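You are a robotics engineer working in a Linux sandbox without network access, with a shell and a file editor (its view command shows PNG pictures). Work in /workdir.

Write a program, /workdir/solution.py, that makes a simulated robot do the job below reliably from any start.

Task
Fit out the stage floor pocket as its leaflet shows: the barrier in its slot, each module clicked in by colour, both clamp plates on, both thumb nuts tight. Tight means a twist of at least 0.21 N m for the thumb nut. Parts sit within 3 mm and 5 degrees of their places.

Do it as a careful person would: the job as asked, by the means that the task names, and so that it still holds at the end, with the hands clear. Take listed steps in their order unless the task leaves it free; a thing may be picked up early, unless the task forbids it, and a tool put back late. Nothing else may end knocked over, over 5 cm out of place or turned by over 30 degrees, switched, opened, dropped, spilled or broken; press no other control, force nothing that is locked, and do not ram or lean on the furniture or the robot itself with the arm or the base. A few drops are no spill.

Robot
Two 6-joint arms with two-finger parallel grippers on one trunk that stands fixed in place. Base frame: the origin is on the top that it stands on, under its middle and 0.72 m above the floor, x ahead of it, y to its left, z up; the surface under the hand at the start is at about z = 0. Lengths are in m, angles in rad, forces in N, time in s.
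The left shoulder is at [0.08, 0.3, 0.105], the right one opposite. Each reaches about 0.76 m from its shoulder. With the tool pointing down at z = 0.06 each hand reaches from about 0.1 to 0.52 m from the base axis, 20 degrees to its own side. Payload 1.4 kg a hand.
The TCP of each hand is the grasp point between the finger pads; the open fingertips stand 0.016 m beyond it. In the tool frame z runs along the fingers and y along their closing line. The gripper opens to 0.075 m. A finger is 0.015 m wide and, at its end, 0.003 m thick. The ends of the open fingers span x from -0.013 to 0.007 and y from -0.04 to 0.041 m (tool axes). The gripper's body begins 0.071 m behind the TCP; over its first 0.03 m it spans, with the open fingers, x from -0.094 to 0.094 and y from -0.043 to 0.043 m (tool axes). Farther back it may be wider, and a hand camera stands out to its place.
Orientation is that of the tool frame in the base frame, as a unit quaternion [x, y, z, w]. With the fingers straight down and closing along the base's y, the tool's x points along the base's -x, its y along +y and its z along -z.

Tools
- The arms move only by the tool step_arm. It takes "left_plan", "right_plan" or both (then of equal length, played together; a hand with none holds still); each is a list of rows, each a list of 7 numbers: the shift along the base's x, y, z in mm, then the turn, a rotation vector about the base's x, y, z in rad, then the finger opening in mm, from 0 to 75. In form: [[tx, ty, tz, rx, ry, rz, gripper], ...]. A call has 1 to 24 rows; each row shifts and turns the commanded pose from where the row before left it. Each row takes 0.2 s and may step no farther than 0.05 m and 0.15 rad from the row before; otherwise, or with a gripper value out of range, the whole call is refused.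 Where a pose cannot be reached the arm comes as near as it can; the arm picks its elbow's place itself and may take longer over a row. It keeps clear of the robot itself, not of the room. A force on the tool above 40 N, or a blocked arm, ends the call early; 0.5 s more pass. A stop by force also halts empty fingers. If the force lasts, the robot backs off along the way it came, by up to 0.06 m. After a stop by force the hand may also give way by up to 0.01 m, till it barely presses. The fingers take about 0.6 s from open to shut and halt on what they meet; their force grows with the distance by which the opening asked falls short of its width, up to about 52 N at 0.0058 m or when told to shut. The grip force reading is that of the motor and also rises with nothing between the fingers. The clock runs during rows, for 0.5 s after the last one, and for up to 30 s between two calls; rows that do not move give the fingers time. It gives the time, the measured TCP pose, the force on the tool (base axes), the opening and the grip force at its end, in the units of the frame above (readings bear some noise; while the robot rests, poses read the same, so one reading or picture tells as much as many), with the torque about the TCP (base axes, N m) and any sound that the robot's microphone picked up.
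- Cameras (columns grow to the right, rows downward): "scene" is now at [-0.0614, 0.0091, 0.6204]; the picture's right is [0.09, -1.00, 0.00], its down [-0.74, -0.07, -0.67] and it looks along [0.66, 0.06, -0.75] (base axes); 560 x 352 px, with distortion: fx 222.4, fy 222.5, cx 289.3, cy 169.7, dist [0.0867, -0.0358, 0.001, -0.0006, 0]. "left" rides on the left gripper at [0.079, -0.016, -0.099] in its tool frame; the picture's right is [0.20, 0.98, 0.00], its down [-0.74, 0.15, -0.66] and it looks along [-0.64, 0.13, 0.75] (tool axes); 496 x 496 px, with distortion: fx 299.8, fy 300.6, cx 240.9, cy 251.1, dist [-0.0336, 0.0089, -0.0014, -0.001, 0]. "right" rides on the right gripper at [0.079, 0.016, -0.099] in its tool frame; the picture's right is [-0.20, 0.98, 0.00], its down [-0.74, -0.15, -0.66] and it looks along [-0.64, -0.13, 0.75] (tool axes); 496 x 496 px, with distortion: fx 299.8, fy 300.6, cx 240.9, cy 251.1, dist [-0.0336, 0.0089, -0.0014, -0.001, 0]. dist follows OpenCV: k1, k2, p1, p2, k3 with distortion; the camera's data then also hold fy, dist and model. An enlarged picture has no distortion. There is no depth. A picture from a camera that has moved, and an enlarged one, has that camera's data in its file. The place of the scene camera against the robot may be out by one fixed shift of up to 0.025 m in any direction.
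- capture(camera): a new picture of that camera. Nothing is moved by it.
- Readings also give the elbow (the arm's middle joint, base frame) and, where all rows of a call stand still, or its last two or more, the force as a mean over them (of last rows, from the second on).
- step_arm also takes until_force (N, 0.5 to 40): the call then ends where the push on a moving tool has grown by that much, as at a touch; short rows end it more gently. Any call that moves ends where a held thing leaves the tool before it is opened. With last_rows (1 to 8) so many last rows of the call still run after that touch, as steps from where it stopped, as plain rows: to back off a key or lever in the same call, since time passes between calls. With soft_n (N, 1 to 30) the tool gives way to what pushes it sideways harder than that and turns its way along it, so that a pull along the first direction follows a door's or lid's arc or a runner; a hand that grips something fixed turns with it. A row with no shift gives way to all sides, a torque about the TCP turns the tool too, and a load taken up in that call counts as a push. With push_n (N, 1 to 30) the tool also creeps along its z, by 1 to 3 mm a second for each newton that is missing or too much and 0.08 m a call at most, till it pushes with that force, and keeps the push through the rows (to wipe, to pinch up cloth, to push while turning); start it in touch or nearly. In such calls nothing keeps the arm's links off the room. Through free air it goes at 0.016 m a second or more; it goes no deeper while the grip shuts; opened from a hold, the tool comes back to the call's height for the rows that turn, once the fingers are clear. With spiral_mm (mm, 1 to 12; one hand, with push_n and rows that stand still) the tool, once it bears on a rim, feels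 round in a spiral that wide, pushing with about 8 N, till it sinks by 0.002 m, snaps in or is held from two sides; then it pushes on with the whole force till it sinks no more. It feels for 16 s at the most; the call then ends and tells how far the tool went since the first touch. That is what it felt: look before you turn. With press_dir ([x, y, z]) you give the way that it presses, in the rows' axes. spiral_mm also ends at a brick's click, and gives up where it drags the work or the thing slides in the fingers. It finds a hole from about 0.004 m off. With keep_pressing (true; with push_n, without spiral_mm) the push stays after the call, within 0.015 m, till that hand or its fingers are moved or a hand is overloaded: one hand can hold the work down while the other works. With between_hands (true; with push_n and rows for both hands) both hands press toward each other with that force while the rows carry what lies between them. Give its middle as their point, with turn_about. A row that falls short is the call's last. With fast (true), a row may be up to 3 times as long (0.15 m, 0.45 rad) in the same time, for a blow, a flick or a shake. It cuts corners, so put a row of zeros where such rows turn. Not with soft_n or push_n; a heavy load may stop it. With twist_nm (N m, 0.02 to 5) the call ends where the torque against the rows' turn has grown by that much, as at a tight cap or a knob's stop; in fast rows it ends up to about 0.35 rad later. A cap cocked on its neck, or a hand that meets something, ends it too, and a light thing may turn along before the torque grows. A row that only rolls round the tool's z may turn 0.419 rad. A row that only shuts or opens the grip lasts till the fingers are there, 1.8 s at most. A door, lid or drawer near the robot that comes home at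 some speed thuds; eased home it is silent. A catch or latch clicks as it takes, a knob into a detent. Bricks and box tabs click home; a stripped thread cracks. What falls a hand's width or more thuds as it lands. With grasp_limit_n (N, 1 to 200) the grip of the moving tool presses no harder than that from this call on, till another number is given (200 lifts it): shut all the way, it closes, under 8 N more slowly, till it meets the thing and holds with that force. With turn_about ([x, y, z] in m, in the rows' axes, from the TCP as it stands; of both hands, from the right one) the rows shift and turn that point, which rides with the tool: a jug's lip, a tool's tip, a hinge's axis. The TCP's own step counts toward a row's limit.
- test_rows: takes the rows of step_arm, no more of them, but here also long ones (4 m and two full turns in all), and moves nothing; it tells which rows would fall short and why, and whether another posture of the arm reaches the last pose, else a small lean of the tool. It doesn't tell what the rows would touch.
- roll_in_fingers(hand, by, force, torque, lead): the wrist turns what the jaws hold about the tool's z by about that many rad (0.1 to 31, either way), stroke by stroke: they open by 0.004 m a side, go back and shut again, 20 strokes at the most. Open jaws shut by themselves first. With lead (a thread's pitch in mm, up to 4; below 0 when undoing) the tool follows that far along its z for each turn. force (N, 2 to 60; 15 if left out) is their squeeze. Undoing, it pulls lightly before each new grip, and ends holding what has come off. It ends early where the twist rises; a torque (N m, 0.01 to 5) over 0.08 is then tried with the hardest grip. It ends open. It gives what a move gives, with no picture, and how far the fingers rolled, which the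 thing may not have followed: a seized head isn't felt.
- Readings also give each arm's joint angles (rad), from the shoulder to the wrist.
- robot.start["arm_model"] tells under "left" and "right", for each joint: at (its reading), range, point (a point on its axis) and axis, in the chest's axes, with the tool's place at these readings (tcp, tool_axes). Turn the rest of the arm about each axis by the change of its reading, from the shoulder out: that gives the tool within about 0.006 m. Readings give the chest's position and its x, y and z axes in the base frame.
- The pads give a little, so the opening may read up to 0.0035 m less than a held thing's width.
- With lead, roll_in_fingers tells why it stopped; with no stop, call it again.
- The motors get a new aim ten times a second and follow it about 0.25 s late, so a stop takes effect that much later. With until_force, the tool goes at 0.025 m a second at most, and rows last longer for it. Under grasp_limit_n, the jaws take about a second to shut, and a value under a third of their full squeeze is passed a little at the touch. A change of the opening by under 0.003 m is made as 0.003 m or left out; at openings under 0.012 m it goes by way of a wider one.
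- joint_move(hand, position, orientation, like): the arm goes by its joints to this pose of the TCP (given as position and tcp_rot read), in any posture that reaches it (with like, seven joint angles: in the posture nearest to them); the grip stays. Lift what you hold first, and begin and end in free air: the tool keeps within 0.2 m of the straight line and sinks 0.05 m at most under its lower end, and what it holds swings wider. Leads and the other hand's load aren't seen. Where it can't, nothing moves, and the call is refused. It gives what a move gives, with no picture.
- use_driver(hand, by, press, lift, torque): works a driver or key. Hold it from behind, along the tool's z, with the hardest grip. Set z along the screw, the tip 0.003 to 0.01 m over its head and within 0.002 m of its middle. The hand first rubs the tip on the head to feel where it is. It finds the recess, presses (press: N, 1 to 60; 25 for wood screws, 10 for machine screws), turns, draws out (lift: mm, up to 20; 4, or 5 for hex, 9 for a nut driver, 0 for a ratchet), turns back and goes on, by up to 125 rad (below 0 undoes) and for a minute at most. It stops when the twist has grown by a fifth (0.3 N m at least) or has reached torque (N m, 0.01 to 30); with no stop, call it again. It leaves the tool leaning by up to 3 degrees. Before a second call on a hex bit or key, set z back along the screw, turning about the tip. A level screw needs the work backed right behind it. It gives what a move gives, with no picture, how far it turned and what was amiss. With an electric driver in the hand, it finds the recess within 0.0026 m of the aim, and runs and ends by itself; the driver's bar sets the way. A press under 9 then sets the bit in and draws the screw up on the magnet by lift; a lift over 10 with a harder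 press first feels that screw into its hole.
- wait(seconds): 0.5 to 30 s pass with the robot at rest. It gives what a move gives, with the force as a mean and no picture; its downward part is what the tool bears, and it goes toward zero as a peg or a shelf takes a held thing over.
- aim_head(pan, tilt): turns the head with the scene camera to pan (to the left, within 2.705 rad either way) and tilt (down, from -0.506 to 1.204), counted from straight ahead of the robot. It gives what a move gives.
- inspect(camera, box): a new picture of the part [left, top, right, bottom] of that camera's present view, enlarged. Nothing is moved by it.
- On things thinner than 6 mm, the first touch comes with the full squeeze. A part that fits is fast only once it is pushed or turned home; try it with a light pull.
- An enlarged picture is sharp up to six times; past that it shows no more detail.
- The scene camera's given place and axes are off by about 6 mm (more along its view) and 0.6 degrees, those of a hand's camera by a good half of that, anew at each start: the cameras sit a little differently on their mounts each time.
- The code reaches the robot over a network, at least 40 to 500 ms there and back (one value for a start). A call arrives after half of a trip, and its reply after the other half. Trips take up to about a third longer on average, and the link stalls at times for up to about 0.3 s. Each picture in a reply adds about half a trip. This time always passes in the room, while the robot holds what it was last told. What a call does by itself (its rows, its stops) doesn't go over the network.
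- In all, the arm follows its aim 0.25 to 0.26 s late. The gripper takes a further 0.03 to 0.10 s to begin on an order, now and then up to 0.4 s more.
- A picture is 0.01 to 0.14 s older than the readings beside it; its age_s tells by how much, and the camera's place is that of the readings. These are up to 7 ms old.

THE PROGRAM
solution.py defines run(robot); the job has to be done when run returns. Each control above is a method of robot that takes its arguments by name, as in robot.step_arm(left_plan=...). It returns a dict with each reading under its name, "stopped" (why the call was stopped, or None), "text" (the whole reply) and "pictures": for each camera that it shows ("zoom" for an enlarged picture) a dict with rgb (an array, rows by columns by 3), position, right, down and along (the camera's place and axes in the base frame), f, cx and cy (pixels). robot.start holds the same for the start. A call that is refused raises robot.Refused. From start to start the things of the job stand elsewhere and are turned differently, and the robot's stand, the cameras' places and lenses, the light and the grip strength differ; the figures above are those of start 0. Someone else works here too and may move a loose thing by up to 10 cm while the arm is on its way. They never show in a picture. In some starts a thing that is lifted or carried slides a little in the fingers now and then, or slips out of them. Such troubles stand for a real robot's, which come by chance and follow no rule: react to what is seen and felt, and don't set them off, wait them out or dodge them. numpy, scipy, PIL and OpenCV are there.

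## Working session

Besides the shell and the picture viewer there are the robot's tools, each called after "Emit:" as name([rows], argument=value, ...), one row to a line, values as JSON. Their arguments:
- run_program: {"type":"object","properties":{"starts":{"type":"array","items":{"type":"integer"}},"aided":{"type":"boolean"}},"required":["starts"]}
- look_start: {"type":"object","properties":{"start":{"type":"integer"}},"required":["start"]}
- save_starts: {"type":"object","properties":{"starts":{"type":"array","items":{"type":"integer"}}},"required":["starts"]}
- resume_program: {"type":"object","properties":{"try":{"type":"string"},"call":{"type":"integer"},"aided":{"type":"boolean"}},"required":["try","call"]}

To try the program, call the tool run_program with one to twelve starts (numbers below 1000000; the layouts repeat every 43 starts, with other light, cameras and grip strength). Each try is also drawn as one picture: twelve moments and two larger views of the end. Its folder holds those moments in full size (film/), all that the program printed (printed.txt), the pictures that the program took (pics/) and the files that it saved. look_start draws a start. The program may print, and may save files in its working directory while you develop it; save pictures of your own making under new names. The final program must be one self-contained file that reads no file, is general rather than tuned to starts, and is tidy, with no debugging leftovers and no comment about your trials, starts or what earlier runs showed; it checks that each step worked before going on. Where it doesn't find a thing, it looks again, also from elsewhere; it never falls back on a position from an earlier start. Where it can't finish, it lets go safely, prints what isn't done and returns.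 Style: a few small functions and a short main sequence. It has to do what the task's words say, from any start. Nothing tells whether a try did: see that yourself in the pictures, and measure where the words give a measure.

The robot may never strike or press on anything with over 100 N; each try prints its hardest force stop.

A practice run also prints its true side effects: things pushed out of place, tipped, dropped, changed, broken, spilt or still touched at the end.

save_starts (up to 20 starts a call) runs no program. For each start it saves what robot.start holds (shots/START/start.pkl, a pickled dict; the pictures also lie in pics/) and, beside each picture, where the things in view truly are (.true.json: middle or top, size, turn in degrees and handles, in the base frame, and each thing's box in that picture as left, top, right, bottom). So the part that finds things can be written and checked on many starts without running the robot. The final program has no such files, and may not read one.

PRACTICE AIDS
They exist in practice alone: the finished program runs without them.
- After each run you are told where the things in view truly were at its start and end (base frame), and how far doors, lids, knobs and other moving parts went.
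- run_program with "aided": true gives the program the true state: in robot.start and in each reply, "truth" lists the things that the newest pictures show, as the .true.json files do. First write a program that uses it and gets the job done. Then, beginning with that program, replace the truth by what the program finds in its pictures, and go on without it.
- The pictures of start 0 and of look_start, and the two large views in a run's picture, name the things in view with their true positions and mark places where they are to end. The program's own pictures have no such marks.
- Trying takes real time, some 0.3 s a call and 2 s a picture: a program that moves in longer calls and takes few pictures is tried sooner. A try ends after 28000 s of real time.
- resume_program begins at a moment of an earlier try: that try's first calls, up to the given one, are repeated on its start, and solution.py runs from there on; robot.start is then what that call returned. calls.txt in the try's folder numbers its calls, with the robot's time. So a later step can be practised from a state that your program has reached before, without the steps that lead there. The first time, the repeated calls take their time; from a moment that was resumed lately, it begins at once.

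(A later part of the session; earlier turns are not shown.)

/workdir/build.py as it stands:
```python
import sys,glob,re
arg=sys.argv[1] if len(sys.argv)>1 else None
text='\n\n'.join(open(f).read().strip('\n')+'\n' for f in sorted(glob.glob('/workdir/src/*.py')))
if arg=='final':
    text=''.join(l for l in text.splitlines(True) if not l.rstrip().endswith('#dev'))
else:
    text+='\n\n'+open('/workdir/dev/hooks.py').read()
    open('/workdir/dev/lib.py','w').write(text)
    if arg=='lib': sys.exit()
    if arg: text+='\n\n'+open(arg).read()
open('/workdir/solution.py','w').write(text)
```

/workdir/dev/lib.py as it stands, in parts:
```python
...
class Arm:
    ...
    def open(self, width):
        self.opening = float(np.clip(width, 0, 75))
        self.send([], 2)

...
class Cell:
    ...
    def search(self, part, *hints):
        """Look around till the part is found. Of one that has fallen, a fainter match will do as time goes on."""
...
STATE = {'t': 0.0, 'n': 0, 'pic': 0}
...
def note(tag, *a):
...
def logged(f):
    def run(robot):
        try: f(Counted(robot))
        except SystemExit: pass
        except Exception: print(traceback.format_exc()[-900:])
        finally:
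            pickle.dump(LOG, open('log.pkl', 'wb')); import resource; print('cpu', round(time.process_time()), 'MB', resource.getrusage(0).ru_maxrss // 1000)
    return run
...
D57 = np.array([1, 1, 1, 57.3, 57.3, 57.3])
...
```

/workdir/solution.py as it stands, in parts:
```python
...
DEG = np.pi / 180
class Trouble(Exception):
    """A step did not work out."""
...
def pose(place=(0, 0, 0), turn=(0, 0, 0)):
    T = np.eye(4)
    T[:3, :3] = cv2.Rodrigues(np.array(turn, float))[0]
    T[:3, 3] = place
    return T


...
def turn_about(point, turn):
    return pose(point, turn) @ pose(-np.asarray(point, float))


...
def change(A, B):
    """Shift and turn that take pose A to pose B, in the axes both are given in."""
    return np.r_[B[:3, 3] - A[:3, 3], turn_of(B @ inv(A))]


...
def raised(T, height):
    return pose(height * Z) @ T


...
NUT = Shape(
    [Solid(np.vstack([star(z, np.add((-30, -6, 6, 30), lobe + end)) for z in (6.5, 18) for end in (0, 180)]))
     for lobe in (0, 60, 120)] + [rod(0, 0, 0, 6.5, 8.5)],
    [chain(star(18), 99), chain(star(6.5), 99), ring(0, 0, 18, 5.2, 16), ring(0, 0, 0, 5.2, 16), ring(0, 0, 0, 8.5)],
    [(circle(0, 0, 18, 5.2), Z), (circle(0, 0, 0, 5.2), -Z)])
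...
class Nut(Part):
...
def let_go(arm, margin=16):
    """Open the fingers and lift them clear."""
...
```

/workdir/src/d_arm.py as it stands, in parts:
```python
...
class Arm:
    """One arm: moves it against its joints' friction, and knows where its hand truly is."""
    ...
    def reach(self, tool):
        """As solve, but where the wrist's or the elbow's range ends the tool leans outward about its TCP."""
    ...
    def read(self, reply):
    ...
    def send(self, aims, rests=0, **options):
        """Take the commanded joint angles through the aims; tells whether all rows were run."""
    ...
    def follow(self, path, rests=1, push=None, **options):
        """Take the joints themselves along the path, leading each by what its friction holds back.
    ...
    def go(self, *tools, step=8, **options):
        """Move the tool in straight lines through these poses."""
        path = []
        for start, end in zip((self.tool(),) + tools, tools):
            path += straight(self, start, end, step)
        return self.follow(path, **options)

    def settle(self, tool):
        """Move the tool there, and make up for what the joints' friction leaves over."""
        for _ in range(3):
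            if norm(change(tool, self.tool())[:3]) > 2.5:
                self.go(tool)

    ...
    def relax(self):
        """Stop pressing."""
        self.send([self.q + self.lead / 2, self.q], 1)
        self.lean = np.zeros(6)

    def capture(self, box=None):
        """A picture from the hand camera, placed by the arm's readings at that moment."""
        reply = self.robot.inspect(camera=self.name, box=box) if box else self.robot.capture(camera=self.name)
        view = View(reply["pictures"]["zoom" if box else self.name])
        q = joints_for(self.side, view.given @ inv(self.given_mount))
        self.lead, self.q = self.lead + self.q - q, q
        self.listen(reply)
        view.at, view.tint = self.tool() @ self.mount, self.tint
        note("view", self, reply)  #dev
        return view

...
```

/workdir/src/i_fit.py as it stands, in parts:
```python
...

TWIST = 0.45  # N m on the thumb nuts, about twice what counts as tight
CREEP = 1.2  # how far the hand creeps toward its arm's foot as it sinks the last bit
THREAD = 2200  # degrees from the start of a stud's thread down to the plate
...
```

```bash
cd /workdir && python3 - <<'EOF'
import glob,re,numpy as np
for f in sorted(glob.glob('runs/*/notes.txt')):
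    L=[l for l in open(f) if re.search(r' (turn|stroke|screwed) ',l)]
    if not L: continue
    cur=None
    for l in L:
        w=l.split()
        if w[3]=='stroke': cur=dict(h=' '.join(w[4:]),m=[],e=[])
        elif w[3]=='turn' and cur is not None:
            m=re.search(r'turn (\d+) (\S+) (\S+) (\S+) \[(.*?)\] \[(.*?)\] (\S+)',l)
            if not m: continue
            (cur['e'] if m[3]=='True' else cur['m']).append((float(m[2]),float(m[7])))
        elif w[3]=='screwed' and cur and cur['m']:
            M=np.array(cur['m'])[:,1]
            print(f.split('/')[1],cur['h'],'n',len(M),'free med %.2f min %.2f max %.2f last %.2f'%(np.median(M),M.min(),M.max(),M[-1]),'stops',cur['e'][-3:]); cur=None
EOF
grep -n "moment\|self.force" src/*.py; sed -n 150,235p src/i_fit.py
```

```text
019_start12 left 19.80 9 -0.91 n 38 free med 0.18 min 0.11 max 0.42 last 0.42 stops [(12.77, -0.2), (4.15, -0.47)]
019_start12 right 7.30 25 -0.99 n 12 free med 0.06 min 0.02 max 0.11 last 0.11 stops [(25.56, -0.17), (3.37, -0.29)]
019_start3 left 13.59 17 -0.96 n 18 free med 0.11 min -0.09 max 0.15 last 0.12 stops [(65.74, -0.37), (6.77, -0.53)]
020_start2 left 14.10 17 -0.99 n 18 free med 0.08 min 0.04 max 0.12 last 0.09 stops [(31.42, -0.04), (2.29, -0.24)]
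020_start2 left 7.50 17 -1.00 n 18 free med 0.08 min 0.04 max 0.12 last 0.08 stops [(65.2, -0.38), (7.95, -0.56)]
020_start4 left 8.12 25 -0.99 n 12 free med 0.08 min 0.05 max 0.49 last 0.49 stops [(6.16, -0.42), (9.05, -0.6)]
020_start4 left 5.00 25 -1.00 n 12 free med 0.10 min 0.07 max 0.15 last 0.15 stops [(44.47, -0.14), (3.55, -0.16)]
021_start10 left 5.00 25 -1.00 n 12 free med 0.08 min 0.04 max 0.14 last 0.11 stops [(46.18, -0.19), (4.97, -0.47)]
021_start10 left 5.00 25 -1.00 n 12 free med 0.07 min 0.02 max 0.22 last 0.22 stops [(35.48, -0.22), (4.2, -0.35)]
021_start11 left 19.06 17 -0.91 n 18 free med 0.10 min 0.08 max 0.15 last 0.12 stops [(38.06, -0.37), (5.79, -0.54)]
021_start11 left 5.89 25 -1.00 n 12 free med 0.11 min 0.06 max 0.12 last 0.12 stops [(31.49, -0.13), (5.31, -0.5)]
021_start13 left 6.74 25 -0.99 n 12 free med 0.08 min 0.04 max 0.19 last 0.19 stops [(29.47, -0.11), (1.99, -0.18)]
021_start13 left 5.00 25 -1.00 n 12 free med 0.09 min 0.06 max 0.18 last 0.18 stops [(54.76, -0.21), (3.29, -0.31)]
021_start6 left 6.62 25 -0.99 n 12 free med 0.08 min 0.04 max 0.17 last 0.17 stops [(38.16, -0.59), (3.42, -0.4)]
021_start6 left 5.00 25 -1.00 n 12 free med 0.08 min 0.05 max 0.11 last 0.05 stops [(37.06, -0.57), (4.22, -0.56)]
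021_start7 left 6.93 25 -1.00 n 12 free med 0.08 min 0.05 max 0.15 last 0.15 stops [(34.08, -0.23), (5.58, -0.36)]
021_start7 left 5.00 25 -1.00 n 12 free med 0.09 min 0.04 max 0.11 last 0.11 stops [(39.23, -0.22), (5.26, -0.31)]
021_start8 left 6.64 25 -0.99 n 12 free med 0.08 min 0.05 max 0.17 last 0.17 stops [(37.17, -0.19), (4.72, -0.59)]
021_start8 left 5.00 25 -1.00 n 12 free med 0.10 min 0.07 max 0.15 last 0.13 stops [(45.64, -0.1), (6.19, -0.4)]
022_start14 left 16.07 17 -0.85 n 18 free med 0.12 min 0.08 max 0.15 last 0.13 stops [(32.54, -0.31), (4.25, -0.44)]
022_start14 right 7.17 25 -1.00 n 12 free med 0.10 min 0.06 max 0.18 last 0.18 stops [(36.94, -0.2), (9.25, -0.52)]
022_start15 right 13.29 17 -0.96 n 17 free med 0.11 min 0.07 max 0.29 last 0.23 stops [(112.41, -0.16), (112.38, -0.55), (5.31, -0.62)]
022_start15 left 5.38 25 -1.00 n 12 free med 0.11 min 0.06 max 0.16 last 0.16 stops [(35.67, -0.29), (3.5, -0.39)]
022_start16 left 7.43 25 -0.99 n 12 free med 0.08 min 0.04 max 0.12 last 0.10 stops [(37.43, -0.3), (9.04, -0.44)]
022_start17 left 15.92 17 -0.91 n 18 free med 0.08 min 0.05 max 0.14 last 0.14 stops [(34.46, -0.26), (6.05, -0.6)]
022_start17 right 7.52 25 -0.99 n 12 free med 0.09 min 0.03 max 0.14 last 0.14 stops [(32.51, -0.24), (5.08, -0.32)]
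022_start18 left 7.75 25 -0.99 n 12 free med 0.08 min 0.05 max 0.21 last 0.21 stops [(36.64, -0.31), (5.07, -0.51)]
022_start18 left 7.00 25 -1.00 n 12 free med 0.09 min 0.05 max 0.16 last 0.16 stops [(39.77, -0.1), (7.09, -0.63)]
022_start19 right 19.10 9 -0.96 n 36 free med 0.11 min 0.05 max 0.14 last 0.12 stops [(36.19, -0.24), (8.41, -0.53)]
022_start19 right 7.38 25 -0.99 n 12 free med 0.08 min 0.03 max 0.10 last 0.10 stops [(33.62, -0.26), (5.26, -0.44)]
022_start43 left 8.90 25 -0.99 n 12 free med 0.08 min 0.04 max 0.43 last 0.43 stops [(6.92, -0.48), (5.81, -0.56)]
022_start43 left 7.07 25 -1.00 n 12 free med 0.10 min 0.06 max 0.17 last 0.17 stops [(35.62, -0.24), (5.38, -0.58)]
022_start44 left 6.81 25 -1.00 n 12 free med 0.08 min 0.02 max 0.21 last 0.21 stops [(35.76, -0.18), (7.21, -0.63)]
022_start44 left 5.02 25 -1.00 n 12 free med 0.08 min 0.03 max 0.16 last 0.16 stops [(37.15, -0.1), (7.62, -0.58)]
022_start52 right 5.00 25 -1.00 n 12 free med 0.10 min 0.06 max 0.11 last 0.10 stops [(30.69, 0.13), (2.54, -0.17)]
025_start86 left 13.32 17 -0.99 n 9 free med 0.09 min 0.07 max 0.14 last 0.14 stops [(42.07, -0.32), (10.42, -0.17)]
025_start86 left 9.56 17 -1.00 n 12 free med 0.10 min 0.08 max 0.13 last 0.11 stops [(48.79, -0.28), (6.63, -0.66)]
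025_start88 left 14.44 25 -0.99 n 11 free med 0.08 min 0.04 max 0.16 last 0.16 stops [(37.71, -0.15), (9.2, -0.58)]
025_start88 left 5.00 25 -1.00 n 12 free med 0.08 min 0.05 max 0.14 last 0.14 stops [(36.68, -0.14), (7.92, -0.44)]
025_start89 left 19.30 17 -0.91 n 16 free med 0.11 min 0.08 max 0.15 last 0.15 stops [(80.15, -0.38), (4.24, -0.63)]
025_start89 left 5.22 25 -1.00 n 12 free med 0.11 min 0.04 max 0.15 last 0.07 stops [(60.2, -0.22), (6.28, -0.61)]
025_start90 left 13.11 17 -0.99 n 4 free med 0.09 min 0.06 max 0.11 last 0.11 stops [(108.52, -0.16), (5.63, -0.48)]
025_start90 left 5.00 25 -1.00 n 12 free med 0.09 min 0.04 max 0.14 last 0.09 stops [(35.65, -0.24), (3.89, -0.32)]
025_start91 right 18.25 9 -0.96 n 36 free med 0.11 min 0.06 max 0.14 last 0.14 stops [(51.21, -0.23), (5.91, -0.55)]
025_start91 left 6.90 25 -0.99 n 12 free med 0.10 min 0.08 max 0.12 last 0.12 stops [(34.51, -0.01), (4.33, -0.47)]
025_start92 left 6.70 25 -0.99 n 12 free med 0.08 min 0.05 max 0.11 last 0.11 stops [(36.01, -0.24), (3.88, -0.41)]
025_start92 left 9.50 17 -1.00 n 7 free med 0.09 min 0.02 max 0.10 last 0.02 stops [(57.68, -0.35), (3.87, -0.28)]
025_start93 left 7.06 25 -1.00 n 12 free med 0.08 min 0.05 max 0.11 last 0.10 stops [(35.79, -0.25), (5.65, -0.47)]
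025_start93 left 9.50 17 -1.00 n 4 free med 0.08 min 0.04 max 0.09 last 0.08 stops [(108.03, -0.28), (5.22, -0.54)]
025_start94 left 6.65 25 -0.99 n 12 free med 0.10 min 0.05 max 0.12 last 0.10 stops [(37.21, -0.2), (5.07, -0.44)]
025_start94 left 5.00 25 -1.00 n 12 free med 0.10 min 0.07 max 0.14 last 0.14 stops [(41.25, -0.11), (5.77, -0.27)]
025_start96 left 5.04 25 -1.00 n 12 free med 0.10 min 0.08 max 0.15 last 0.15 stops [(34.89, -0.1), (3.68, -0.41)]
025_start96 left 9.50 17 -1.00 n 15 free med 0.07 min 0.05 max 0.11 last 0.09 stops [(45.06, -0.22), (9.14, -0.34)]
025_start98 right 15.96 17 -0.85 n 18 free med 0.11 min 0.08 max 0.14 last 0.12 stops [(35.02, -0.54), (6.16, -0.48)]
025_start98 left 11.97 17 -0.99 n 1 free med 0.05 min 0.05 max 0.05 last 0.05 stops [(106.11, -0.13), (5.23, -0.56)]
src/d_arm.py:89:        self.force = self.base[:3, :3] @ reply[self.name + "_contact_force"]  #dev
src/d_arm.py:90:        self.moment = self.base[:3, :3] @ reply[self.name + "_moment"]  #dev
src/d_arm.py:211:        """A picture from the hand camera, placed by the arm's readings at that moment."""
src/i_fit.py:223:        note("turn", count, angle, twisted, arm.gap, (change(stroke[0], start) * D57)[[0, 1, 2, 5]].round(1), (change(stroke[-1], arm.tool()) * D57)[:3].round(1), arm.moment[2], arm.force.round())  #dev
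    raise Trouble(f"the {part} does not drop over the modules")


def fit_nut(cell, arm, seat):
    """Onto the stud, then round and round until it is tight."""
    nut = arm.held
    feel_in(cell, arm, raised(seat, STUD_TOP - seat[2, 3]))
    arm.bring(raised(seat, 6), step=3, push=-3 * Z)
    let_go(arm, 18)
    nut.at, turned = raised(seat, 8), 0
    checkpoint(cell, "onstud")  #dev
    for _ in range(6):
        with contextlib.suppress(Trouble):
            arm, stroke = plan_stroke(cell, nut)
            arm.shunned.append(stroke[-1])
            for angle, tight in screw(cell, arm, nut, stroke):
                turned += angle
                if tight or turned > 2 * THREAD:
                    break
            note("screwed", turned, tight)  #dev
            let_go(arm, 18)
            if tight and turned > 0.7 * THREAD:
                return True
        note("TROUBLE with nut", turned)  #dev
        recover(cell)
        if turned > 2 * THREAD or not is_on_stud(cell, nut):
            return False
    raise Impasse(f"the {nut} jams on its stud")


def is_on_stud(cell, nut):
    """Whether the head camera shows the nut on its stud, wherever the pocket now stands."""
    at = nut.at
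    cell.park(*cell.arms)
    cell.follow_pocket()
    view, nut.at = cell.close_up(), at
    note("on stud", match_outline(view, view.votes(nut.colour), NUT, at, 10).support)  #dev
    return match_outline(view, view.votes(nut.colour), NUT, at, 10).support > 0.5


def plan_stroke(cell, nut):
    """The arm that can best turn the nut, without stretching far, and its tool's poses through one stroke."""
    others, level = obstacles(cell, nut, nut.at), nut.at @ pose(-nut.at[2, 3] * Z)
    strokes = [(arm, abs(pitch) / 5 + 900 / sweep + 2 * arm.is_parked(),
                np.array([level @ grip((0, 0, 75.5), first - angle, pitch) for angle in np.arange(0, sweep + 1, 7.5)]))
               for arm in cell.arms for sweep in (180, 120, 60) for first in range(0, 360, 60)
               for pitch in either_way(0, 8, 16, 24, 32)]
    costs = [cost + strain(arm, stroke).max() + 60 * max(0.95 - arm.solve(stroke)[:, 2].min(), 0)
             for arm, cost, stroke in strokes]
    for k in np.argsort(costs)[:np.isfinite(costs).sum()]:
        arm, _, stroke = strokes[k]
        if all(clearance(arm, arm.solve(tool), others, 48, 5) > 2 for tool in stroke[::2]):
            note("stroke", arm.name, costs[k], len(stroke), stroke[0][2, 2])  #dev
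            return arm, stroke
    raise Trouble(f"no hand can turn the {nut}")


def screw(cell, arm, nut, stroke):
    """Turn the nut stroke by stroke; yields for each how far it went, and whether the nut now holds the twist."""
    arm.opening, stalled = 48, False
    cell.travel(arm, arm.reach(raised(stroke[0], 30)))
    if not sight_pocket(cell, arm, arm.capture()):
        raise Trouble("the pocket is not where it was seen")
    for count in itertools.count():
        arm.settle(stroke[0])
        arm.relax()
        arm.open(0)
        if abs(arm.gap - 29) > 4:
            raise Trouble(f"the fingers missed the {nut}")
        start = arm.tool()
        free = arm.go(*stroke[1:], step=30, rests=0, twist_nm=TWIST, push=-3 * Z * (count % 6 == 0))
        angle = (10 - change(start, arm.tool())[5] / DEG) % 360 - 10
        twisted = "torque grew" in str(arm.reply["stopped"])
        note("turn", count, angle, twisted, arm.gap, (change(stroke[0], start) * D57)[[0, 1, 2, 5]].round(1), (change(stroke[-1], arm.tool()) * D57)[:3].round(1), arm.moment[2], arm.force.round())  #dev
        nut.at = turn_about(nut.at[:3, 3], -angle * DEG * Z) @ raised(nut.at, -min(angle / 288, nut.at[2, 3] - 67))
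        yield angle, stalled and twisted and angle < 20
        stalled = twisted
        if norm(change(stroke[-1], arm.tool())[:2]) > 12 and free or not (free or twisted):
            raise Trouble("the hand was put off its stroke")
        arm.relax()
        arm.open(48)
        arm.go(*stroke[max(int(angle / 7.5), 1) - 1::-1], step=30, rests=0)
```

```bash
cd /workdir && python3 - <<'EOF'
import re
p='src/i_fit.py'; s=open(p).read()
old=s[s.index('def screw(cell'):]
new='''def tighten(arm, stroke):
    """Do the rest of the stroke step by step, till the nut holds the twist; tells whether it does."""
    reached = np.argmin([norm(change(tool, arm.tool())[3:]) for tool in stroke[:-1]])
    for tool in stroke[reached + 1:]:
        if not arm.go(tool, step=30):
            break
        if arm.twist() > TWIST:
            return True
    return False


def screw(cell, arm, nut, stroke):
    """Turn the nut stroke by stroke; yields for each how far it went, and whether the nut now holds the twist."""
    arm.opening = 48
    cell.travel(arm, arm.reach(raised(stroke[0], 30)))
    if not sight_pocket(cell, arm, arm.capture()):
        raise Trouble("the pocket is not where it was seen")
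    for count in itertools.count():
        arm.settle(stroke[0])
        arm.relax()
        arm.open(0)
        if abs(arm.gap - 29) > 4:
            raise Trouble(f"the fingers missed the {nut}")
        start = arm.tool()
        arm.go(*stroke[1:], step=30, rests=0, twist_nm=SEATING, push=-3 * Z * (count % 6 == 0))
        tight = "torque grew" in str(arm.reply["stopped"]) and tighten(arm, stroke)
        angle, miss = (10 - change(start, arm.tool())[5] / DEG) % 360 - 10, change(stroke[-1], arm.tool())
        note("turn", count, angle, tight, arm.gap, (change(stroke[0], start) * D57)[[0, 1, 2, 5]].round(1), (miss * D57).round(1), arm.moment[2], arm.force.round())  #dev
        nut.at = turn_about(nut.at[:3, 3], -angle * DEG * Z) @ raised(nut.at, -min(angle / 288, nut.at[2, 3] - 67))
        yield angle, tight
        if arm.reply["stopped"] or norm(miss[:2]) > 12 or abs(miss[5]) > 15 * DEG:
            raise Trouble("the hand was put off its stroke")
        arm.relax()
        arm.open(48)
        arm.go(*stroke[-2::-1], step=30, rests=0)
'''
assert old.count('def ')==1
s=s.replace(old,new)
s=s.replace('TWIST = 0.45  # N m on the thumb nuts, about twice what counts as tight\n',
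 'SEATING = 0.3  # N m by which the torque grows as a thumb nut comes down on its plate\nTWIST = 0.5  # N m on the thumb nuts: about twice what counts as tight, and the wrist\'s friction\n')
open(p,'w').write(s)
p='src/d_arm.py'; s=open(p).read()
s=s.replace('''    def capture(self, box=None):''','''    def twist(self):
        """The torque (N m) with which the resting hand turns clockwise, as a mean of some readings."""
        readings = []
        for _ in range(3):
            self.send([], 1)
            readings.append(self.reply[self.name + "_moment"][2])
        note("twist", readings, [t["yaw"] for t in self.robot.capture(camera=self.name).get("truth", []) if "nut" in t["name"]] if STATE.get("peek") else "")  #dev
        return np.mean(readings)

    def capture(self, box=None):''',1)
open(p,'w').write(s)
EOF
cat > dev/nut_test.py <<'EOF'
# dev: from 026_start21 call 1210, undo the near nut by various angles and tighten it again
def yaws(robot):
    return [t["yaw"] for t in robot.capture(camera="right").get("truth", []) if "nut" in t["name"] and t["centre"][0] < 0.38]
class Fake:
    def travel(self, arm, q): arm.follow([q])
sight_pocket = lambda *a: True
def trial(robot):
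    STATE["peek"] = True
    robot.start = robot.capture(camera="right")
    arm = Arm(robot, "right", np.eye(4)); arm.opening = 48
    tool = turn_about(arm.tool()[:3, 3], 8 * DEG * Z) @ arm.tool(); tool[:3, 3] = 331, 2, 100
    about = lambda a: turn_about(tool[:3, 3], -a * DEG * Z) @ tool
    nut = Nut(NUT, "purple")
    for sweep, undo in (120, 100), (120, 165), (60, 100), (180, 150), (120, 140):
        first = (69 - yaws(robot)[0] + 20) % 60 - 20
        for part in (undo / 2, undo / 2):
            top = first + 120
            arm.go(raised(arm.tool(), 0), raised(about(top - 60), 30), raised(about(top), 30)); arm.go(about(top)); arm.settle(about(top)); arm.relax(); arm.open(0)
            arm.go(*[about(a) for a in np.linspace(top, top - part, 12)[1:]], step=30); arm.relax(); arm.open(48)
            arm.go(raised(arm.tool(), 30))
            first = (69 - yaws(robot)[0] + 20) % 60 - 20
        stroke = np.array([about(first + a) for a in np.arange(0, sweep + 1, 7.5)])
        nut.at = pose((331, 2, 68)); before = yaws(robot); note("BEGIN", sweep, undo, before); got = []
        arm.go(raised(about(first + 30), 30))
        for angle, tight in screw(Fake(), arm, nut, stroke):
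            got.append(round(angle))
            if tight or len(got) > 6: break
        at = yaws(robot); let_go(arm, 18); arm.opening = 48
        print(sweep, undo, "from", before, got, tight, "held", at, "left", yaws(robot))
run = logged(trial)
EOF
python3 build.py dev/nut_test.py && python3 -c "import ast;ast.parse(open('solution.py').read())" && echo built
```

```text
built
```

Emit:
resume_program(try="026_start21", call=1210, aided=true)

```text
start 21: the program ran to its end; ended at 1866 s after 1 calls; force stops 0; side effects: none; picture: runs/030_start21/film.png
truly, at the start (base frame, m): red barrier middle [0.223, 0.018, 0.027], turned -122.0 degrees; clamp plate middle [0.55, 0.298, 0.02], turned -87.0 degrees; clamp plate middle [0.432, -0.343, 0.02], turned -86.0 degrees; red audio module middle [0.231, -0.28, 0.017], turned -143.0 degrees; blue audio module middle [0.236, 0.148, 0.017], turned 71.0 degrees; yellow audio module middle [0.132, 0.126, 0.017], turned 86.0 degrees; green audio module middle [0.301, -0.269, 0.017], turned -177.0 degrees; orange power module middle [0.302, 0.183, 0.017], turned -178.0 degrees; white power module middle [0.299, -0.194, 0.023], turned -87.0 degrees; white power module middle [0.419, 0.313, 0.017], turned 169.0 degrees; orange power module middle [0.356, -0.201, 0.023], turned -104.0 degrees; thumb nut middle [0.213, 0.249, 0.009], turned 153.0 degrees; thumb nut middle [0.331, -0.389, 0.009], turned 89.0 degrees; batten rest middle [0.432, -0.343, 0.008], turned -86.0 degrees; batten rest middle [0.55, 0.298, 0.008], turned -87.0 degrees; floor pocket middle [0.38, 0.0, 0.043], turned -90.0 degrees
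truly, at the end (base frame, m): red barrier middle [0.38, 0.001, 0.045], turned -90.0 degrees; clamp plate middle [0.426, 0.001, 0.064], turned -90.0 degrees; clamp plate middle [0.334, 0.0, 0.064], turned -90.0 degrees; red audio module middle [0.334, 0.098, 0.047], turned 180.0 degrees; blue audio module middle [0.334, 0.042, 0.047], turned 90.0 degrees; yellow audio module middle [0.334, -0.042, 0.047], turned 0.0 degrees; green audio module middle [0.334, -0.098, 0.047], turned -90.0 degrees; orange power module middle [0.426, 0.098, 0.047], turned 179.0 degrees; white power module middle [0.426, 0.042, 0.047], turned 180.0 degrees; white power module middle [0.426, -0.042, 0.047], turned -179.0 degrees; orange power module middle [0.426, -0.098, 0.047], turned 0.0 degrees; thumb nut middle [0.426, 0.0, 0.076], turned 163.0 degrees; thumb nut middle [0.334, 0.0, 0.076], turned 69.0 degrees; floor pocket middle [0.38, 0.0, 0.043], turned -90.0 degrees; slotted block middle [0.225, 0.017, 0.01], turned -123.0 degrees; floor pocket leaflet middle [0.626, -0.064, 0.133], turned -89.0 degrees
Traceback (most recent call last):
  File "solution.py", line 2228, in run
    try: f(Counted(robot))
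         ~^^^^^^^^^^^^^^^^
  File "solution.py", line 2292, in trial
    arm = Arm(robot, "right", np.eye(4)); arm.opening = 48
  File "solution.py", line 748, in __init__
    self.read(robot.start)
    ~~~~~~~~~^^^^^^^^^^^^^
  File "solution.py", line 781, in read
    q = np.delete(reply[self.name + "_joint angles"], 2)
                  ~~~~~^^^^^^^^^^^^^^^^^^^^^^^^^^^^^
KeyError: 'right_joint angles'

cpu 0 MB 100
```

```bash
cd /workdir && cp dev/solution_026.py solution.py && echo RESTORED && d=$(ls -d runs/* | tail -1) && echo $d && cut -c1-170 $d/notes.txt | head -90
```

```text
RESTORED
runs/030_start21cut: runs/030_start21/notes.txt: No such file or directory
```

```bash
cd /workdir && sed -i 's/robot.start = robot.capture(camera="right")/robot.start = dict(robot.start, pictures=robot.capture(camera="right")["pictures"])/' dev/nut_test.py && python3 build.py dev/nut_test.py && echo built
```

```text
built
```

Emit:
resume_program(try="026_start21", call=1210, aided=true)

```text
start 21: the program ran to its end; ended at 2275 s after 307 calls; force stops 0; side effects: none; picture: runs/031_start21/film.png
truly, at the start (base frame, m): red barrier middle [0.223, 0.018, 0.027], turned -122.0 degrees; clamp plate middle [0.55, 0.298, 0.02], turned -87.0 degrees; clamp plate middle [0.432, -0.343, 0.02], turned -86.0 degrees; red audio module middle [0.231, -0.28, 0.017], turned -143.0 degrees; blue audio module middle [0.236, 0.148, 0.017], turned 71.0 degrees; yellow audio module middle [0.132, 0.126, 0.017], turned 86.0 degrees; green audio module middle [0.301, -0.269, 0.017], turned -177.0 degrees; orange power module middle [0.302, 0.183, 0.017], turned -178.0 degrees; white power module middle [0.299, -0.194, 0.023], turned -87.0 degrees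; white power module middle [0.419, 0.313, 0.017], turned 169.0 degrees; orange power module middle [0.356, -0.201, 0.023], turned -104.0 degrees; thumb nut middle [0.213, 0.249, 0.009], turned 153.0 degrees; thumb nut middle [0.331, -0.389, 0.009], turned 89.0 degrees; batten rest middle [0.432, -0.343, 0.008], turned -86.0 degrees; batten rest middle [0.55, 0.298, 0.008], turned -87.0 degrees; floor pocket middle [0.38, 0.0, 0.043], turned -90.0 degrees
truly, at the end (base frame, m): red barrier middle [0.38, 0.001, 0.045], turned -90.0 degrees; clamp plate middle [0.425, 0.001, 0.064], turned -90.0 degrees; clamp plate middle [0.334, 0.0, 0.064], turned -91.0 degrees; red audio module middle [0.334, 0.099, 0.047], turned 179.0 degrees; blue audio module middle [0.334, 0.043, 0.047], turned 90.0 degrees; yellow audio module middle [0.334, -0.041, 0.047], turned 0.0 degrees; green audio module middle [0.333, -0.097, 0.047], turned -90.0 degrees; orange power module middle [0.426, 0.099, 0.047], turned 179.0 degrees; white power module middle [0.426, 0.043, 0.047], turned 180.0 degrees; white power module middle [0.426, -0.041, 0.047], turned -179.0 degrees; orange power module middle [0.425, -0.097, 0.047], turned 0.0 degrees; thumb nut middle [0.426, 0.001, 0.076], turned 163.0 degrees; thumb nut middle [0.334, 0.001, 0.076], turned 73.0 degrees; floor pocket middle [0.38, 0.001, 0.043], turned -90.0 degrees; slotted block middle [0.225, 0.017, 0.01], turned -123.0 degrees; floor pocket leaflet middle [0.626, -0.064, 0.133], turned -89.0 degrees
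120 100 from [169.0] [120] True held [64.0] left [64.0]
120 165 from [-131.0] [119, 53] True held [70.0] left [70.0]
60 100 from [169.0] [59, 60] True held [64.0] left [63.0]
180 150 from [139.0] [90] True held [64.0] left [64.0]
Traceback (most recent call last):
  File "solution.py", line 2228, in run
    try: f(Counted(robot))
         ~^^^^^^^^^^^^^^^^
  File "solution.py", line 2307, in trial
    for angle, tight in screw(Fake(), arm, nut, stroke):
                        ~~~~~^^^^^^^^^^^^^^^^^^^^^^^^^^
  File "solution.py", line 2107, in screw
    raise Trouble("the hand was put off its stroke")
<run_path>.Trouble: the hand was put off its stroke

cpu 3 MB 111
```

```bash
cd /workdir && cp dev/solution_026.py solution.py && echo RESTORED && d=$(ls -d runs/* | tail -1) && echo $d && cut -c1-170 $d/notes.txt | head -90
```

```text
RESTORED
runs/031_start21
26 p5 1908s BEGIN 120 100 [169.0]
33 p6 1922s reply right stopped in row 13 (right hand): the torque grew by the amount asked; the commanded pose is now the measured one ['stopped in row 13 (right hand): 
38 p7 1926s twist [0.34, 0.28, 0.29] [163.0, 82.0]
43 p8 1929s twist [0.54, 0.46, 0.43] [163.0, 72.0]
48 p9 1933s twist [0.48, 0.43, 0.4] [163.0, 69.0]
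53 p10 1937s twist [0.39, 0.36, 0.33] [163.0, 68.0]
58 p11 1940s twist [0.72, 0.65, 0.58] [163.0, 64.0]
58 p11 1940s turn 0 120.04 True 29.10 [-0.8  0.4 -1.5  0.5] [-1.2  2.8 -0.7  0.1  0.2  0.4] 0.58 [4. 7. 2.]
90 p17 1990s BEGIN 120 165 [-131.0]
97 p18 2006s turn 0 118.61 False 30.10 [-0.1 -0.8 -1.9  0.2] [-3.5  3.2 -1.3 -0.6  1.9  1.5] 0.05 [3. 3. 3.]
103 p18 2018s reply right stopped in row 7 (right hand): the torque grew by the amount asked; the commanded pose is now the measured one ['stopped in row 7 (right hand): 
108 p19 2021s twist [0.5, 0.52, 0.43] [163.0, 72.0]
113 p20 2025s twist [0.53, 0.52, 0.46] [163.0, 70.0]
113 p20 2025s turn 1 52.88 True 29.10 [-0.  -1.8 -1.   0. ] [-2.  -0.4 -1.9 -0.   0.9 67.1] 0.46 [-4. -6. -0.]
143 p26 2069s BEGIN 60 100 [169.0]
151 p27 2083s turn 0 59.36 False 30.00 [ 0.2 -0.9 -0.1  0. ] [-4.2  0.5 -0.9  0.1  1.6  0.7] 0.06 [-4. -7.  0.]
157 p27 2094s reply right stopped in row 7 (right hand): the torque grew by the amount asked; the commanded pose is now the measured one ['stopped in row 7 (right hand): 
162 p28 2097s twist [0.4, 0.39, 0.32] [163.0, 77.0]
167 p29 2101s twist [0.3, 0.31, 0.26] [163.0, 72.0]
172 p30 2104s twist [0.53, 0.48, 0.46] [163.0, 71.0]
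177 p31 2108s twist [0.69, 0.62, 0.58] [163.0, 64.0]
177 p31 2108s turn 1 60.31 True 29.10 [ 0.  -0.8 -0.5 -0. ] [-2.5 -0.4 -1.3 -0.6  0.7 -0.3] 0.58 [-7. -8.  0.]
208 p37 2155s BEGIN 180 150 [139.0]
215 p38 2167s reply right stopped in row 11 (right hand): the torque grew by the amount asked; the commanded pose is now the measured one ['stopped in row 11 (right hand)
220 p39 2170s twist [0.41, 0.42, 0.38] [163.0, 77.0]
225 p40 2174s twist [0.51, 0.45, 0.44] [163.0, 69.0]
230 p41 2178s twist [0.45, 0.44, 0.37] [163.0, 68.0]
235 p42 2181s twist [0.64, 0.66, 0.61] [163.0, 64.0]
235 p42 2181s turn 0 90.14 True 29.00 [0.4 1.8 1.4 0.4] [-1.1  1.1 -0.2  0.1  0.  90.2] 0.61 [-6. -6.  1.]
265 p48 2225s BEGIN 120 140 [-157.0]
272 p49 2241s reply right stopped in row 18 (right hand): the torque grew by the amount asked; the commanded pose is now the measured one ['stopped in row 18 (right hand)
277 p50 2244s twist [0.21, 0.22, 0.18] [163.0, 85.0]
277 p50 2244s turn 0 119.12 False 30.00 [ 0.4  2.  -1.1  0.4] [-1.4  3.  -1.3  0.8  0.6  1.3] 0.18 [6. 7. 3.]
286 p50 2259s reply right stopped in row 4 (right hand): the torque grew by the amount asked; the commanded pose is now the measured one ['stopped in row 4 (right hand): 
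291 p51 2262s twist [0.28, 0.28, 0.23] [163.0, 77.0]
296 p52 2266s twist [0.17, 0.21, 0.14] [163.0, 73.0]
301 p53 2270s twist [-0.08, -0.03, -0.03] [163.0, 73.0]
306 p54 2273s twist [0.09, 0.14, 0.12] [163.0, 73.0]
307 p54 2275s reply right stopped in row 3 (right hand): the held thing left the tool; the commanded pose is now the measured one ['stopped in row 3 (right hand): the hel
307 p54 2275s turn 1 53.38 False 0.00 [ 1.3  0.7  2.4 -0.1] [  0.7 -17.3   1.1  -2.9   1.8  66.5] -0.05 [ 0. -0.  0.]
```

```bash
cd /workdir; cmp solution.py dev/solution_026.py && echo SAME; grep -n "def find_mount" -A22 src/d_arm.py; grep -n "def calibrate" -A30 src/g_cell.py; grep -n "def survey" -A24 src/g_cell.py; grep -n "def sight_pocket" -A24 src/h_hand.py; grep -n "^NUT\|^STUD_TOP\|^SHOULDER\|^FLOOR\|^LABELS\|^COLUMNS" -A2 src/b_parts.py; grep -n "^class Nut" -A25 src/*.py; grep -n "^def hand_shape" -A16 src/*.py
```

```text
SAME
267:    def find_mount(self):
268-        """Find where the camera truly sits on the hand, from the outline of the open fingers."""
269-        view = self.capture()
270-        view.at = self.given_mount
271-        outline = [chain((np.add(FINGER_OUTLINE, (0, self.gap / 2, 0)) * (1, s, 1)), 2) for s in (-1, 1)]
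272-        doubt = np.kron(np.eye(2), view.at[:3, :3]) * (2.5, 2.5, 4.5, 0.003, 0.003, 0.003)
273-        found = seek_edges(view, Shape(PALM, outline), np.eye(4), doubt, pivot=view.at[:3, 3])
274-        note("mount", self.name, found.support, change(self.given_mount, inv(found.at) @ self.given_mount))  #dev
275-        if found.support > 0.6:
276-            self.mount = inv(found.at) @ self.given_mount
277-        return found.support > 0.6
213:    def calibrate(self, arm):
214-        """Find the errors of the arm's joints, from looks at the pocket out of three directions."""
215-        toward = np.arctan2(*arm.foot()[1::-1])
216-        for swing, height in (0, 150), (-1, 170), (1, 130), (-0.5, 190), (0.5, 160):
217-            place = carry(pose(turn=toward * Z), (50 + 60 * np.cos(swing), 60 * np.sin(swing), height))
218-            if len(arm.sightings) < 3:
219-                with contextlib.suppress(Trouble):
220-                    self.travel(arm, arm.reach(pointing_down(place, toward + swing)))
221-                    view = arm.capture()
222-                    if sight_pocket(self, arm, view):
223-                        arm.tint = deck_tint(view, self.things(self.pocket) + [arm.body()])
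224-        if not arm.sightings:
225-            raise Trouble(f"the {arm.name} hand's camera does not find the pocket")
226-
227-    def free_spots(self, part, count):
228-        """Some places on bare table, roomy and far apart, each with the room round it."""
229-        places = np.array([(x, y, 0) for x in range(-540, 541, 20) for y in range(-400, 101, 20)], float)
230-        pixels = self.overview.pixels(places[:, None] + circle(0, 0, 0, 35, 8))
231-        wood = sample(self.table.astype(np.uint8), pixels) * self.overview.within(pixels)
232-        things = self.things(part) + self.arms[0].fixtures()
233-        room = np.min([thing.shape.distance(carry(inv(thing.at), places + 10 * Z)) for thing in things], axis=0)
234-        near = np.min([norm(places - arm.foot(), axis=1) for arm in self.arms], axis=0)
235-        ahead = carry(inv(self.base), places)[:, 0]
236-        keep = (wood.mean(1) > 0.7) & (room > 55) & (ahead > 150) & (abs(near - 320) < 160)
237-        places, room, chosen = places[keep], room[keep], []
238-        for k in np.argsort(norm(places, axis=1) / 6 - np.minimum(room, 110)):
239-            if len(chosen) < count and all(norm(places[k] - places[other]) > 55 for other in chosen):
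240-                chosen.append(k)
241-        return places[chosen], room[chosen]
242-
243-
127:    def survey(self, aside=0):
128-        """Map the loose parts with the head camera; after the first time they may also have fallen over."""
129-        self.park(*self.arms)
130-        self.strays, again = [], self.overview is not None
131-        if again:
132-            self.follow_pocket()
133-        view = self.photograph(aside)
134-        blind = [self.pocket] + self.robot_body() + self.fitted()
135-        self.overview, self.leaflet = view, self.leaflet or Thing(LEAFLET, find_leaflet(view, blind).at)
136-        blind.append(self.leaflet)
137-        loose = sorted((part for part in self.parts if part.seat is None), key=lambda part: part.colour not in PAINTS)
138-        for part in loose:
139-            if part.at is not None and has_moved(view, part, blind):
140-                part.at = None
141-        blind += [part for part in loose if part.at is not None]
142-        for _, alike in itertools.groupby([part for part in loose if part.at is None], str):
143-            alike = list(alike)
144-            found = detect(view, alike[0], blind, alike[0].ways(again))
145-            found = [m for m in found if m.support > alike[0].certain and self.may_lie(alike[0], m.at)]
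146-            for part, match in zip(alike, found):
147-                part.put(levelled(part, match.at, surely=True))
148-                note("found", part, match.support, part.at)  #dev
149-                blind.append(part)
150-        self.table = (view.votes("wood") > -0.5) | covered(view, self.robot_body() + self.things(self.leaflet))
151-
3:FLOOR, DECK, SHOULDER, STUD_TOP, ROW = 24, 43.5, 60, 86, 46
4:COLUMNS = -98, -42, 42, 98
5:LABELS = {ROW: ("orange", "white", "white", "orange"), -ROW: ("red", "blue", "yellow", "green")}
6-
7-
--
37:NUT = Shape(
38-    [Solid(np.vstack([star(z, np.add((-30, -6, 6, 30), lobe + end)) for z in (6.5, 18) for end in (0, 180)]))
39-     for lobe in (0, 60, 120)] + [rod(0, 0, 0, 6.5, 8.5)],
src/b_parts.py:224:class Nut(Part):
src/b_parts.py-225-    rests, falls, lift, turns = [(0, 0, 60)], [(90, 0, 360), (180, 0, 60)], 30, 12
src/b_parts.py-226-    askew = tumbles((0, 180), [0], 60) + tumbles(np.arange(22.5, 180, 22.5), (0, 25), 360)
src/b_parts.py-227-    sides = [Y, -Y]
src/b_parts.py-228-    grips = [grip((0, 0, 6), yaw, pitch) for yaw in range(0, 360, 60) for pitch in either_way(0, 10, 20)]
src/b_parts.py-229-    shifts = ([grip((0, 0, 3), yaw, pitch) for yaw in range(0, 360, 30) for pitch in either_way(30, 38)]
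src/b_parts.py-230-              + [grip((0, 0, 11), yaw, pitch, 1) for yaw in range(0, 360, 30)
src/b_parts.py-231-                 for pitch in either_way(45, 60, 90, 120, 135, 165)])
src/b_parts.py:59:def hand_shape(side, gap):
src/b_parts.py-60-    """Fingers, palm and camera in the tool's frame."""
src/b_parts.py-61-    fingers = [Solid([(x, s * (gap / 2 + y), z) for z, back, front, thick in pair
src/b_parts.py-62-                      for x in (back, front) for y in (0, thick)])
src/b_parts.py-63-               for s in (-1, 1) for pair in zip(FINGER_SLICES, FINGER_SLICES[1:])]
src/b_parts.py-64-    camera = box((64, -16 * side - 14, -120), (97, -16 * side + 14, -86))
src/b_parts.py-65-    return Shape(fingers + PALM + [camera])
src/b_parts.py-66-
src/b_parts.py-67-
src/b_parts.py-68-class Thing:
src/b_parts.py-69-    """A shape at a pose."""
src/b_parts.py-70-    colour = None
src/b_parts.py-71-
src/b_parts.py-72-    def __init__(self, shape, at):
src/b_parts.py-73-        self.shape, self.at = shape, at
src/b_parts.py-74-
src/b_parts.py-75-    def middle(self):
```

```bash
cd /workdir && grep -n "def sight_pocket" -A24 src/*.py | cut -d- -f3- ; grep -n "^def star" -A8 src/*.py; sed -n 30,42p src/b_parts.py; grep -n "^FINGER" -A2 src/b_parts.py; sed -n 232,250p src/b_parts.py; grep -n "^PARKED" src/*.py; grep -n "def obstacles" -A10 src/*.py
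```

```text
src/f_find.py:16:def sight_pocket(cell, arm, view, free=True):
    """Fit the pocket to a hand camera's picture, and so learn where that hand truly is."""
    others = cell.things(cell.pocket, *cell.fitted()) + [arm.body()]
    others += [Thing(arm.held.shape, arm.carried())] if arm.held else []
    shape, eye = Assembly([cell.pocket] + cell.fitted()), view.at[:3, 3]
    if not arm.sightings:
        found = first_sight(view, shape, others)
    elif len(shown_edges(view, shape, np.eye(4), others)[0]) < 120:
        return False
    else:
        found = seek_edges(view, shape, np.eye(4), (1.2 if free else 1.6) * arm.doubt(), others, eye)
    note("pocket", arm.name, found.support, found.count, change(view.at, inv(found.at) @ view.at) * D57)  #dev
    if found.support < (0.6 if arm.sightings else 0.72) or found.count < 100:
        return False
    view.at = inv(found.at) @ view.at
    if free:
        arm.learn(view.at)
    arm.trust(view.at)
    return True


def deck_tint(view, others):
    """The colour cast of a picture, from the pocket's grey top."""
    points = np.array([(x, y, DECK) for x in (-125, -70, 70, 125) for y in (-60, -40, -10, 10, 40, 70)], float)
    pixels = view.pixels(points)
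src/b_parts.py:8:def star(z, angles=range(0, 361, 6)):
src/b_parts.py-9-    """The outline of a thumb nut's six lobes."""
src/b_parts.py-10-    angle = np.array(angles) * DEG
src/b_parts.py-11-    radius = 13.8 + 1.7 * np.cos(6 * angle)
src/b_parts.py-12-    return np.c_[radius * np.cos(angle), radius * np.sin(angle), np.full(len(angle), z)]
src/b_parts.py-13-
src/b_parts.py-14-
src/b_parts.py-15-STUDS = Shape([rod(0, y, *size) for y in LABELS for size in ((DECK, SHOULDER, 8), (SHOULDER, STUD_TOP, 4))])
src/b_parts.py-16-POCKET = Shape(
    [(oblong(0, 0, 0, 31, 31), -Z), (circle(0, 0, 46, 10.5), Z)],
    [pose(turn=k * np.pi / 2 * Z) @ pose((17, 0, 19), np.pi / 2 * Y) for k in range(4)])
WHITE_MODULE = Shape(MODULE.solids, MODULE.marks[:1], MODULE.patches[:1], MODULE.blanks)
BARRIER = Shape([box((-100, -2, 0), (100, 2, 42), 0)])
PLATE = Shape([box((-125, -24, 0), (125, 24, 7), 0, 4)],
              [ring(x, 0, 7, 15) for x in COLUMNS] + [ring(0, 0, 7, 4.75, 12)],
              [(circle(x, 0, 7, 14), Z) for x in COLUMNS])
NUT = Shape(
    [Solid(np.vstack([star(z, np.add((-30, -6, 6, 30), lobe + end)) for z in (6.5, 18) for end in (0, 180)]))
     for lobe in (0, 60, 120)] + [rod(0, 0, 0, 6.5, 8.5)],
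    [chain(star(18), 99), chain(star(6.5), 99), ring(0, 0, 18, 5.2, 16), ring(0, 0, 0, 5.2, 16), ring(0, 0, 0, 8.5)],
    [(circle(0, 0, 18, 5.2), Z), (circle(0, 0, 0, 5.2), -Z)])
BLOCK = Shape([box((-60, -20, -6), (60, 20, 14))])
47:FINGER_OUTLINE = ((-49.8, 3.2, -32), (-27.6, 1.4, -8), (-7.3, 1, 16), (4.7, 1, 16), (4.7, 3.8, 16),
48-                  (5.1, 8.5, -12), (5.3, 23.3, -48))
49:FINGER_SLICES = ((16, -8, 7, 4), (-12, -31, 7, 9), (-48, -66, 7, 24), (-71, -90, 7, 32))
50-PALM = [box((-94, -45, -98), (10, 45, -71)), rod(-44, 0, -200, -98, 34)]
51-HAND_EXTREMES = [(x, y, z) for x, z, half in ((-94, -71, 45), (-78, -200, 20), (97, -86, 30)) for y in (-half, half)]
src/d_arm.py:10:PARKED = np.array([-1.95, 0.15, 1.55, 1.42, np.pi / 2, 0])
src/g_plan.py:41:def obstacles(cell, part, place):
src/g_plan.py-42-    """What a hand must keep clear of while it holds the part there."""
src/g_plan.py-43-    return cell.things(part, cell.pocket) + [Thing(STUDS, np.eye(4)) if over_pocket(place) else cell.pocket]
src/g_plan.py-44-
src/g_plan.py-45-
src/g_plan.py-46-def obstacle_cost(cell, arm, part, place, hold):
src/g_plan.py-47-    """What the things round that place, and the robot itself, have against holding the part so."""
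src/g_plan.py-48-    others, gap = obstacles(cell, part, place), min(part.width(hold) + 12, 75)
src/g_plan.py-49-    postures = [arm.reach(raised(place, height) @ hold) for height in (30, 0)]
src/g_plan.py-50-    spare = min(clearance(arm, q, others, gap, 20) for q in postures)
src/g_plan.py-51-    if place is not part.at and not over_pocket(place):
```

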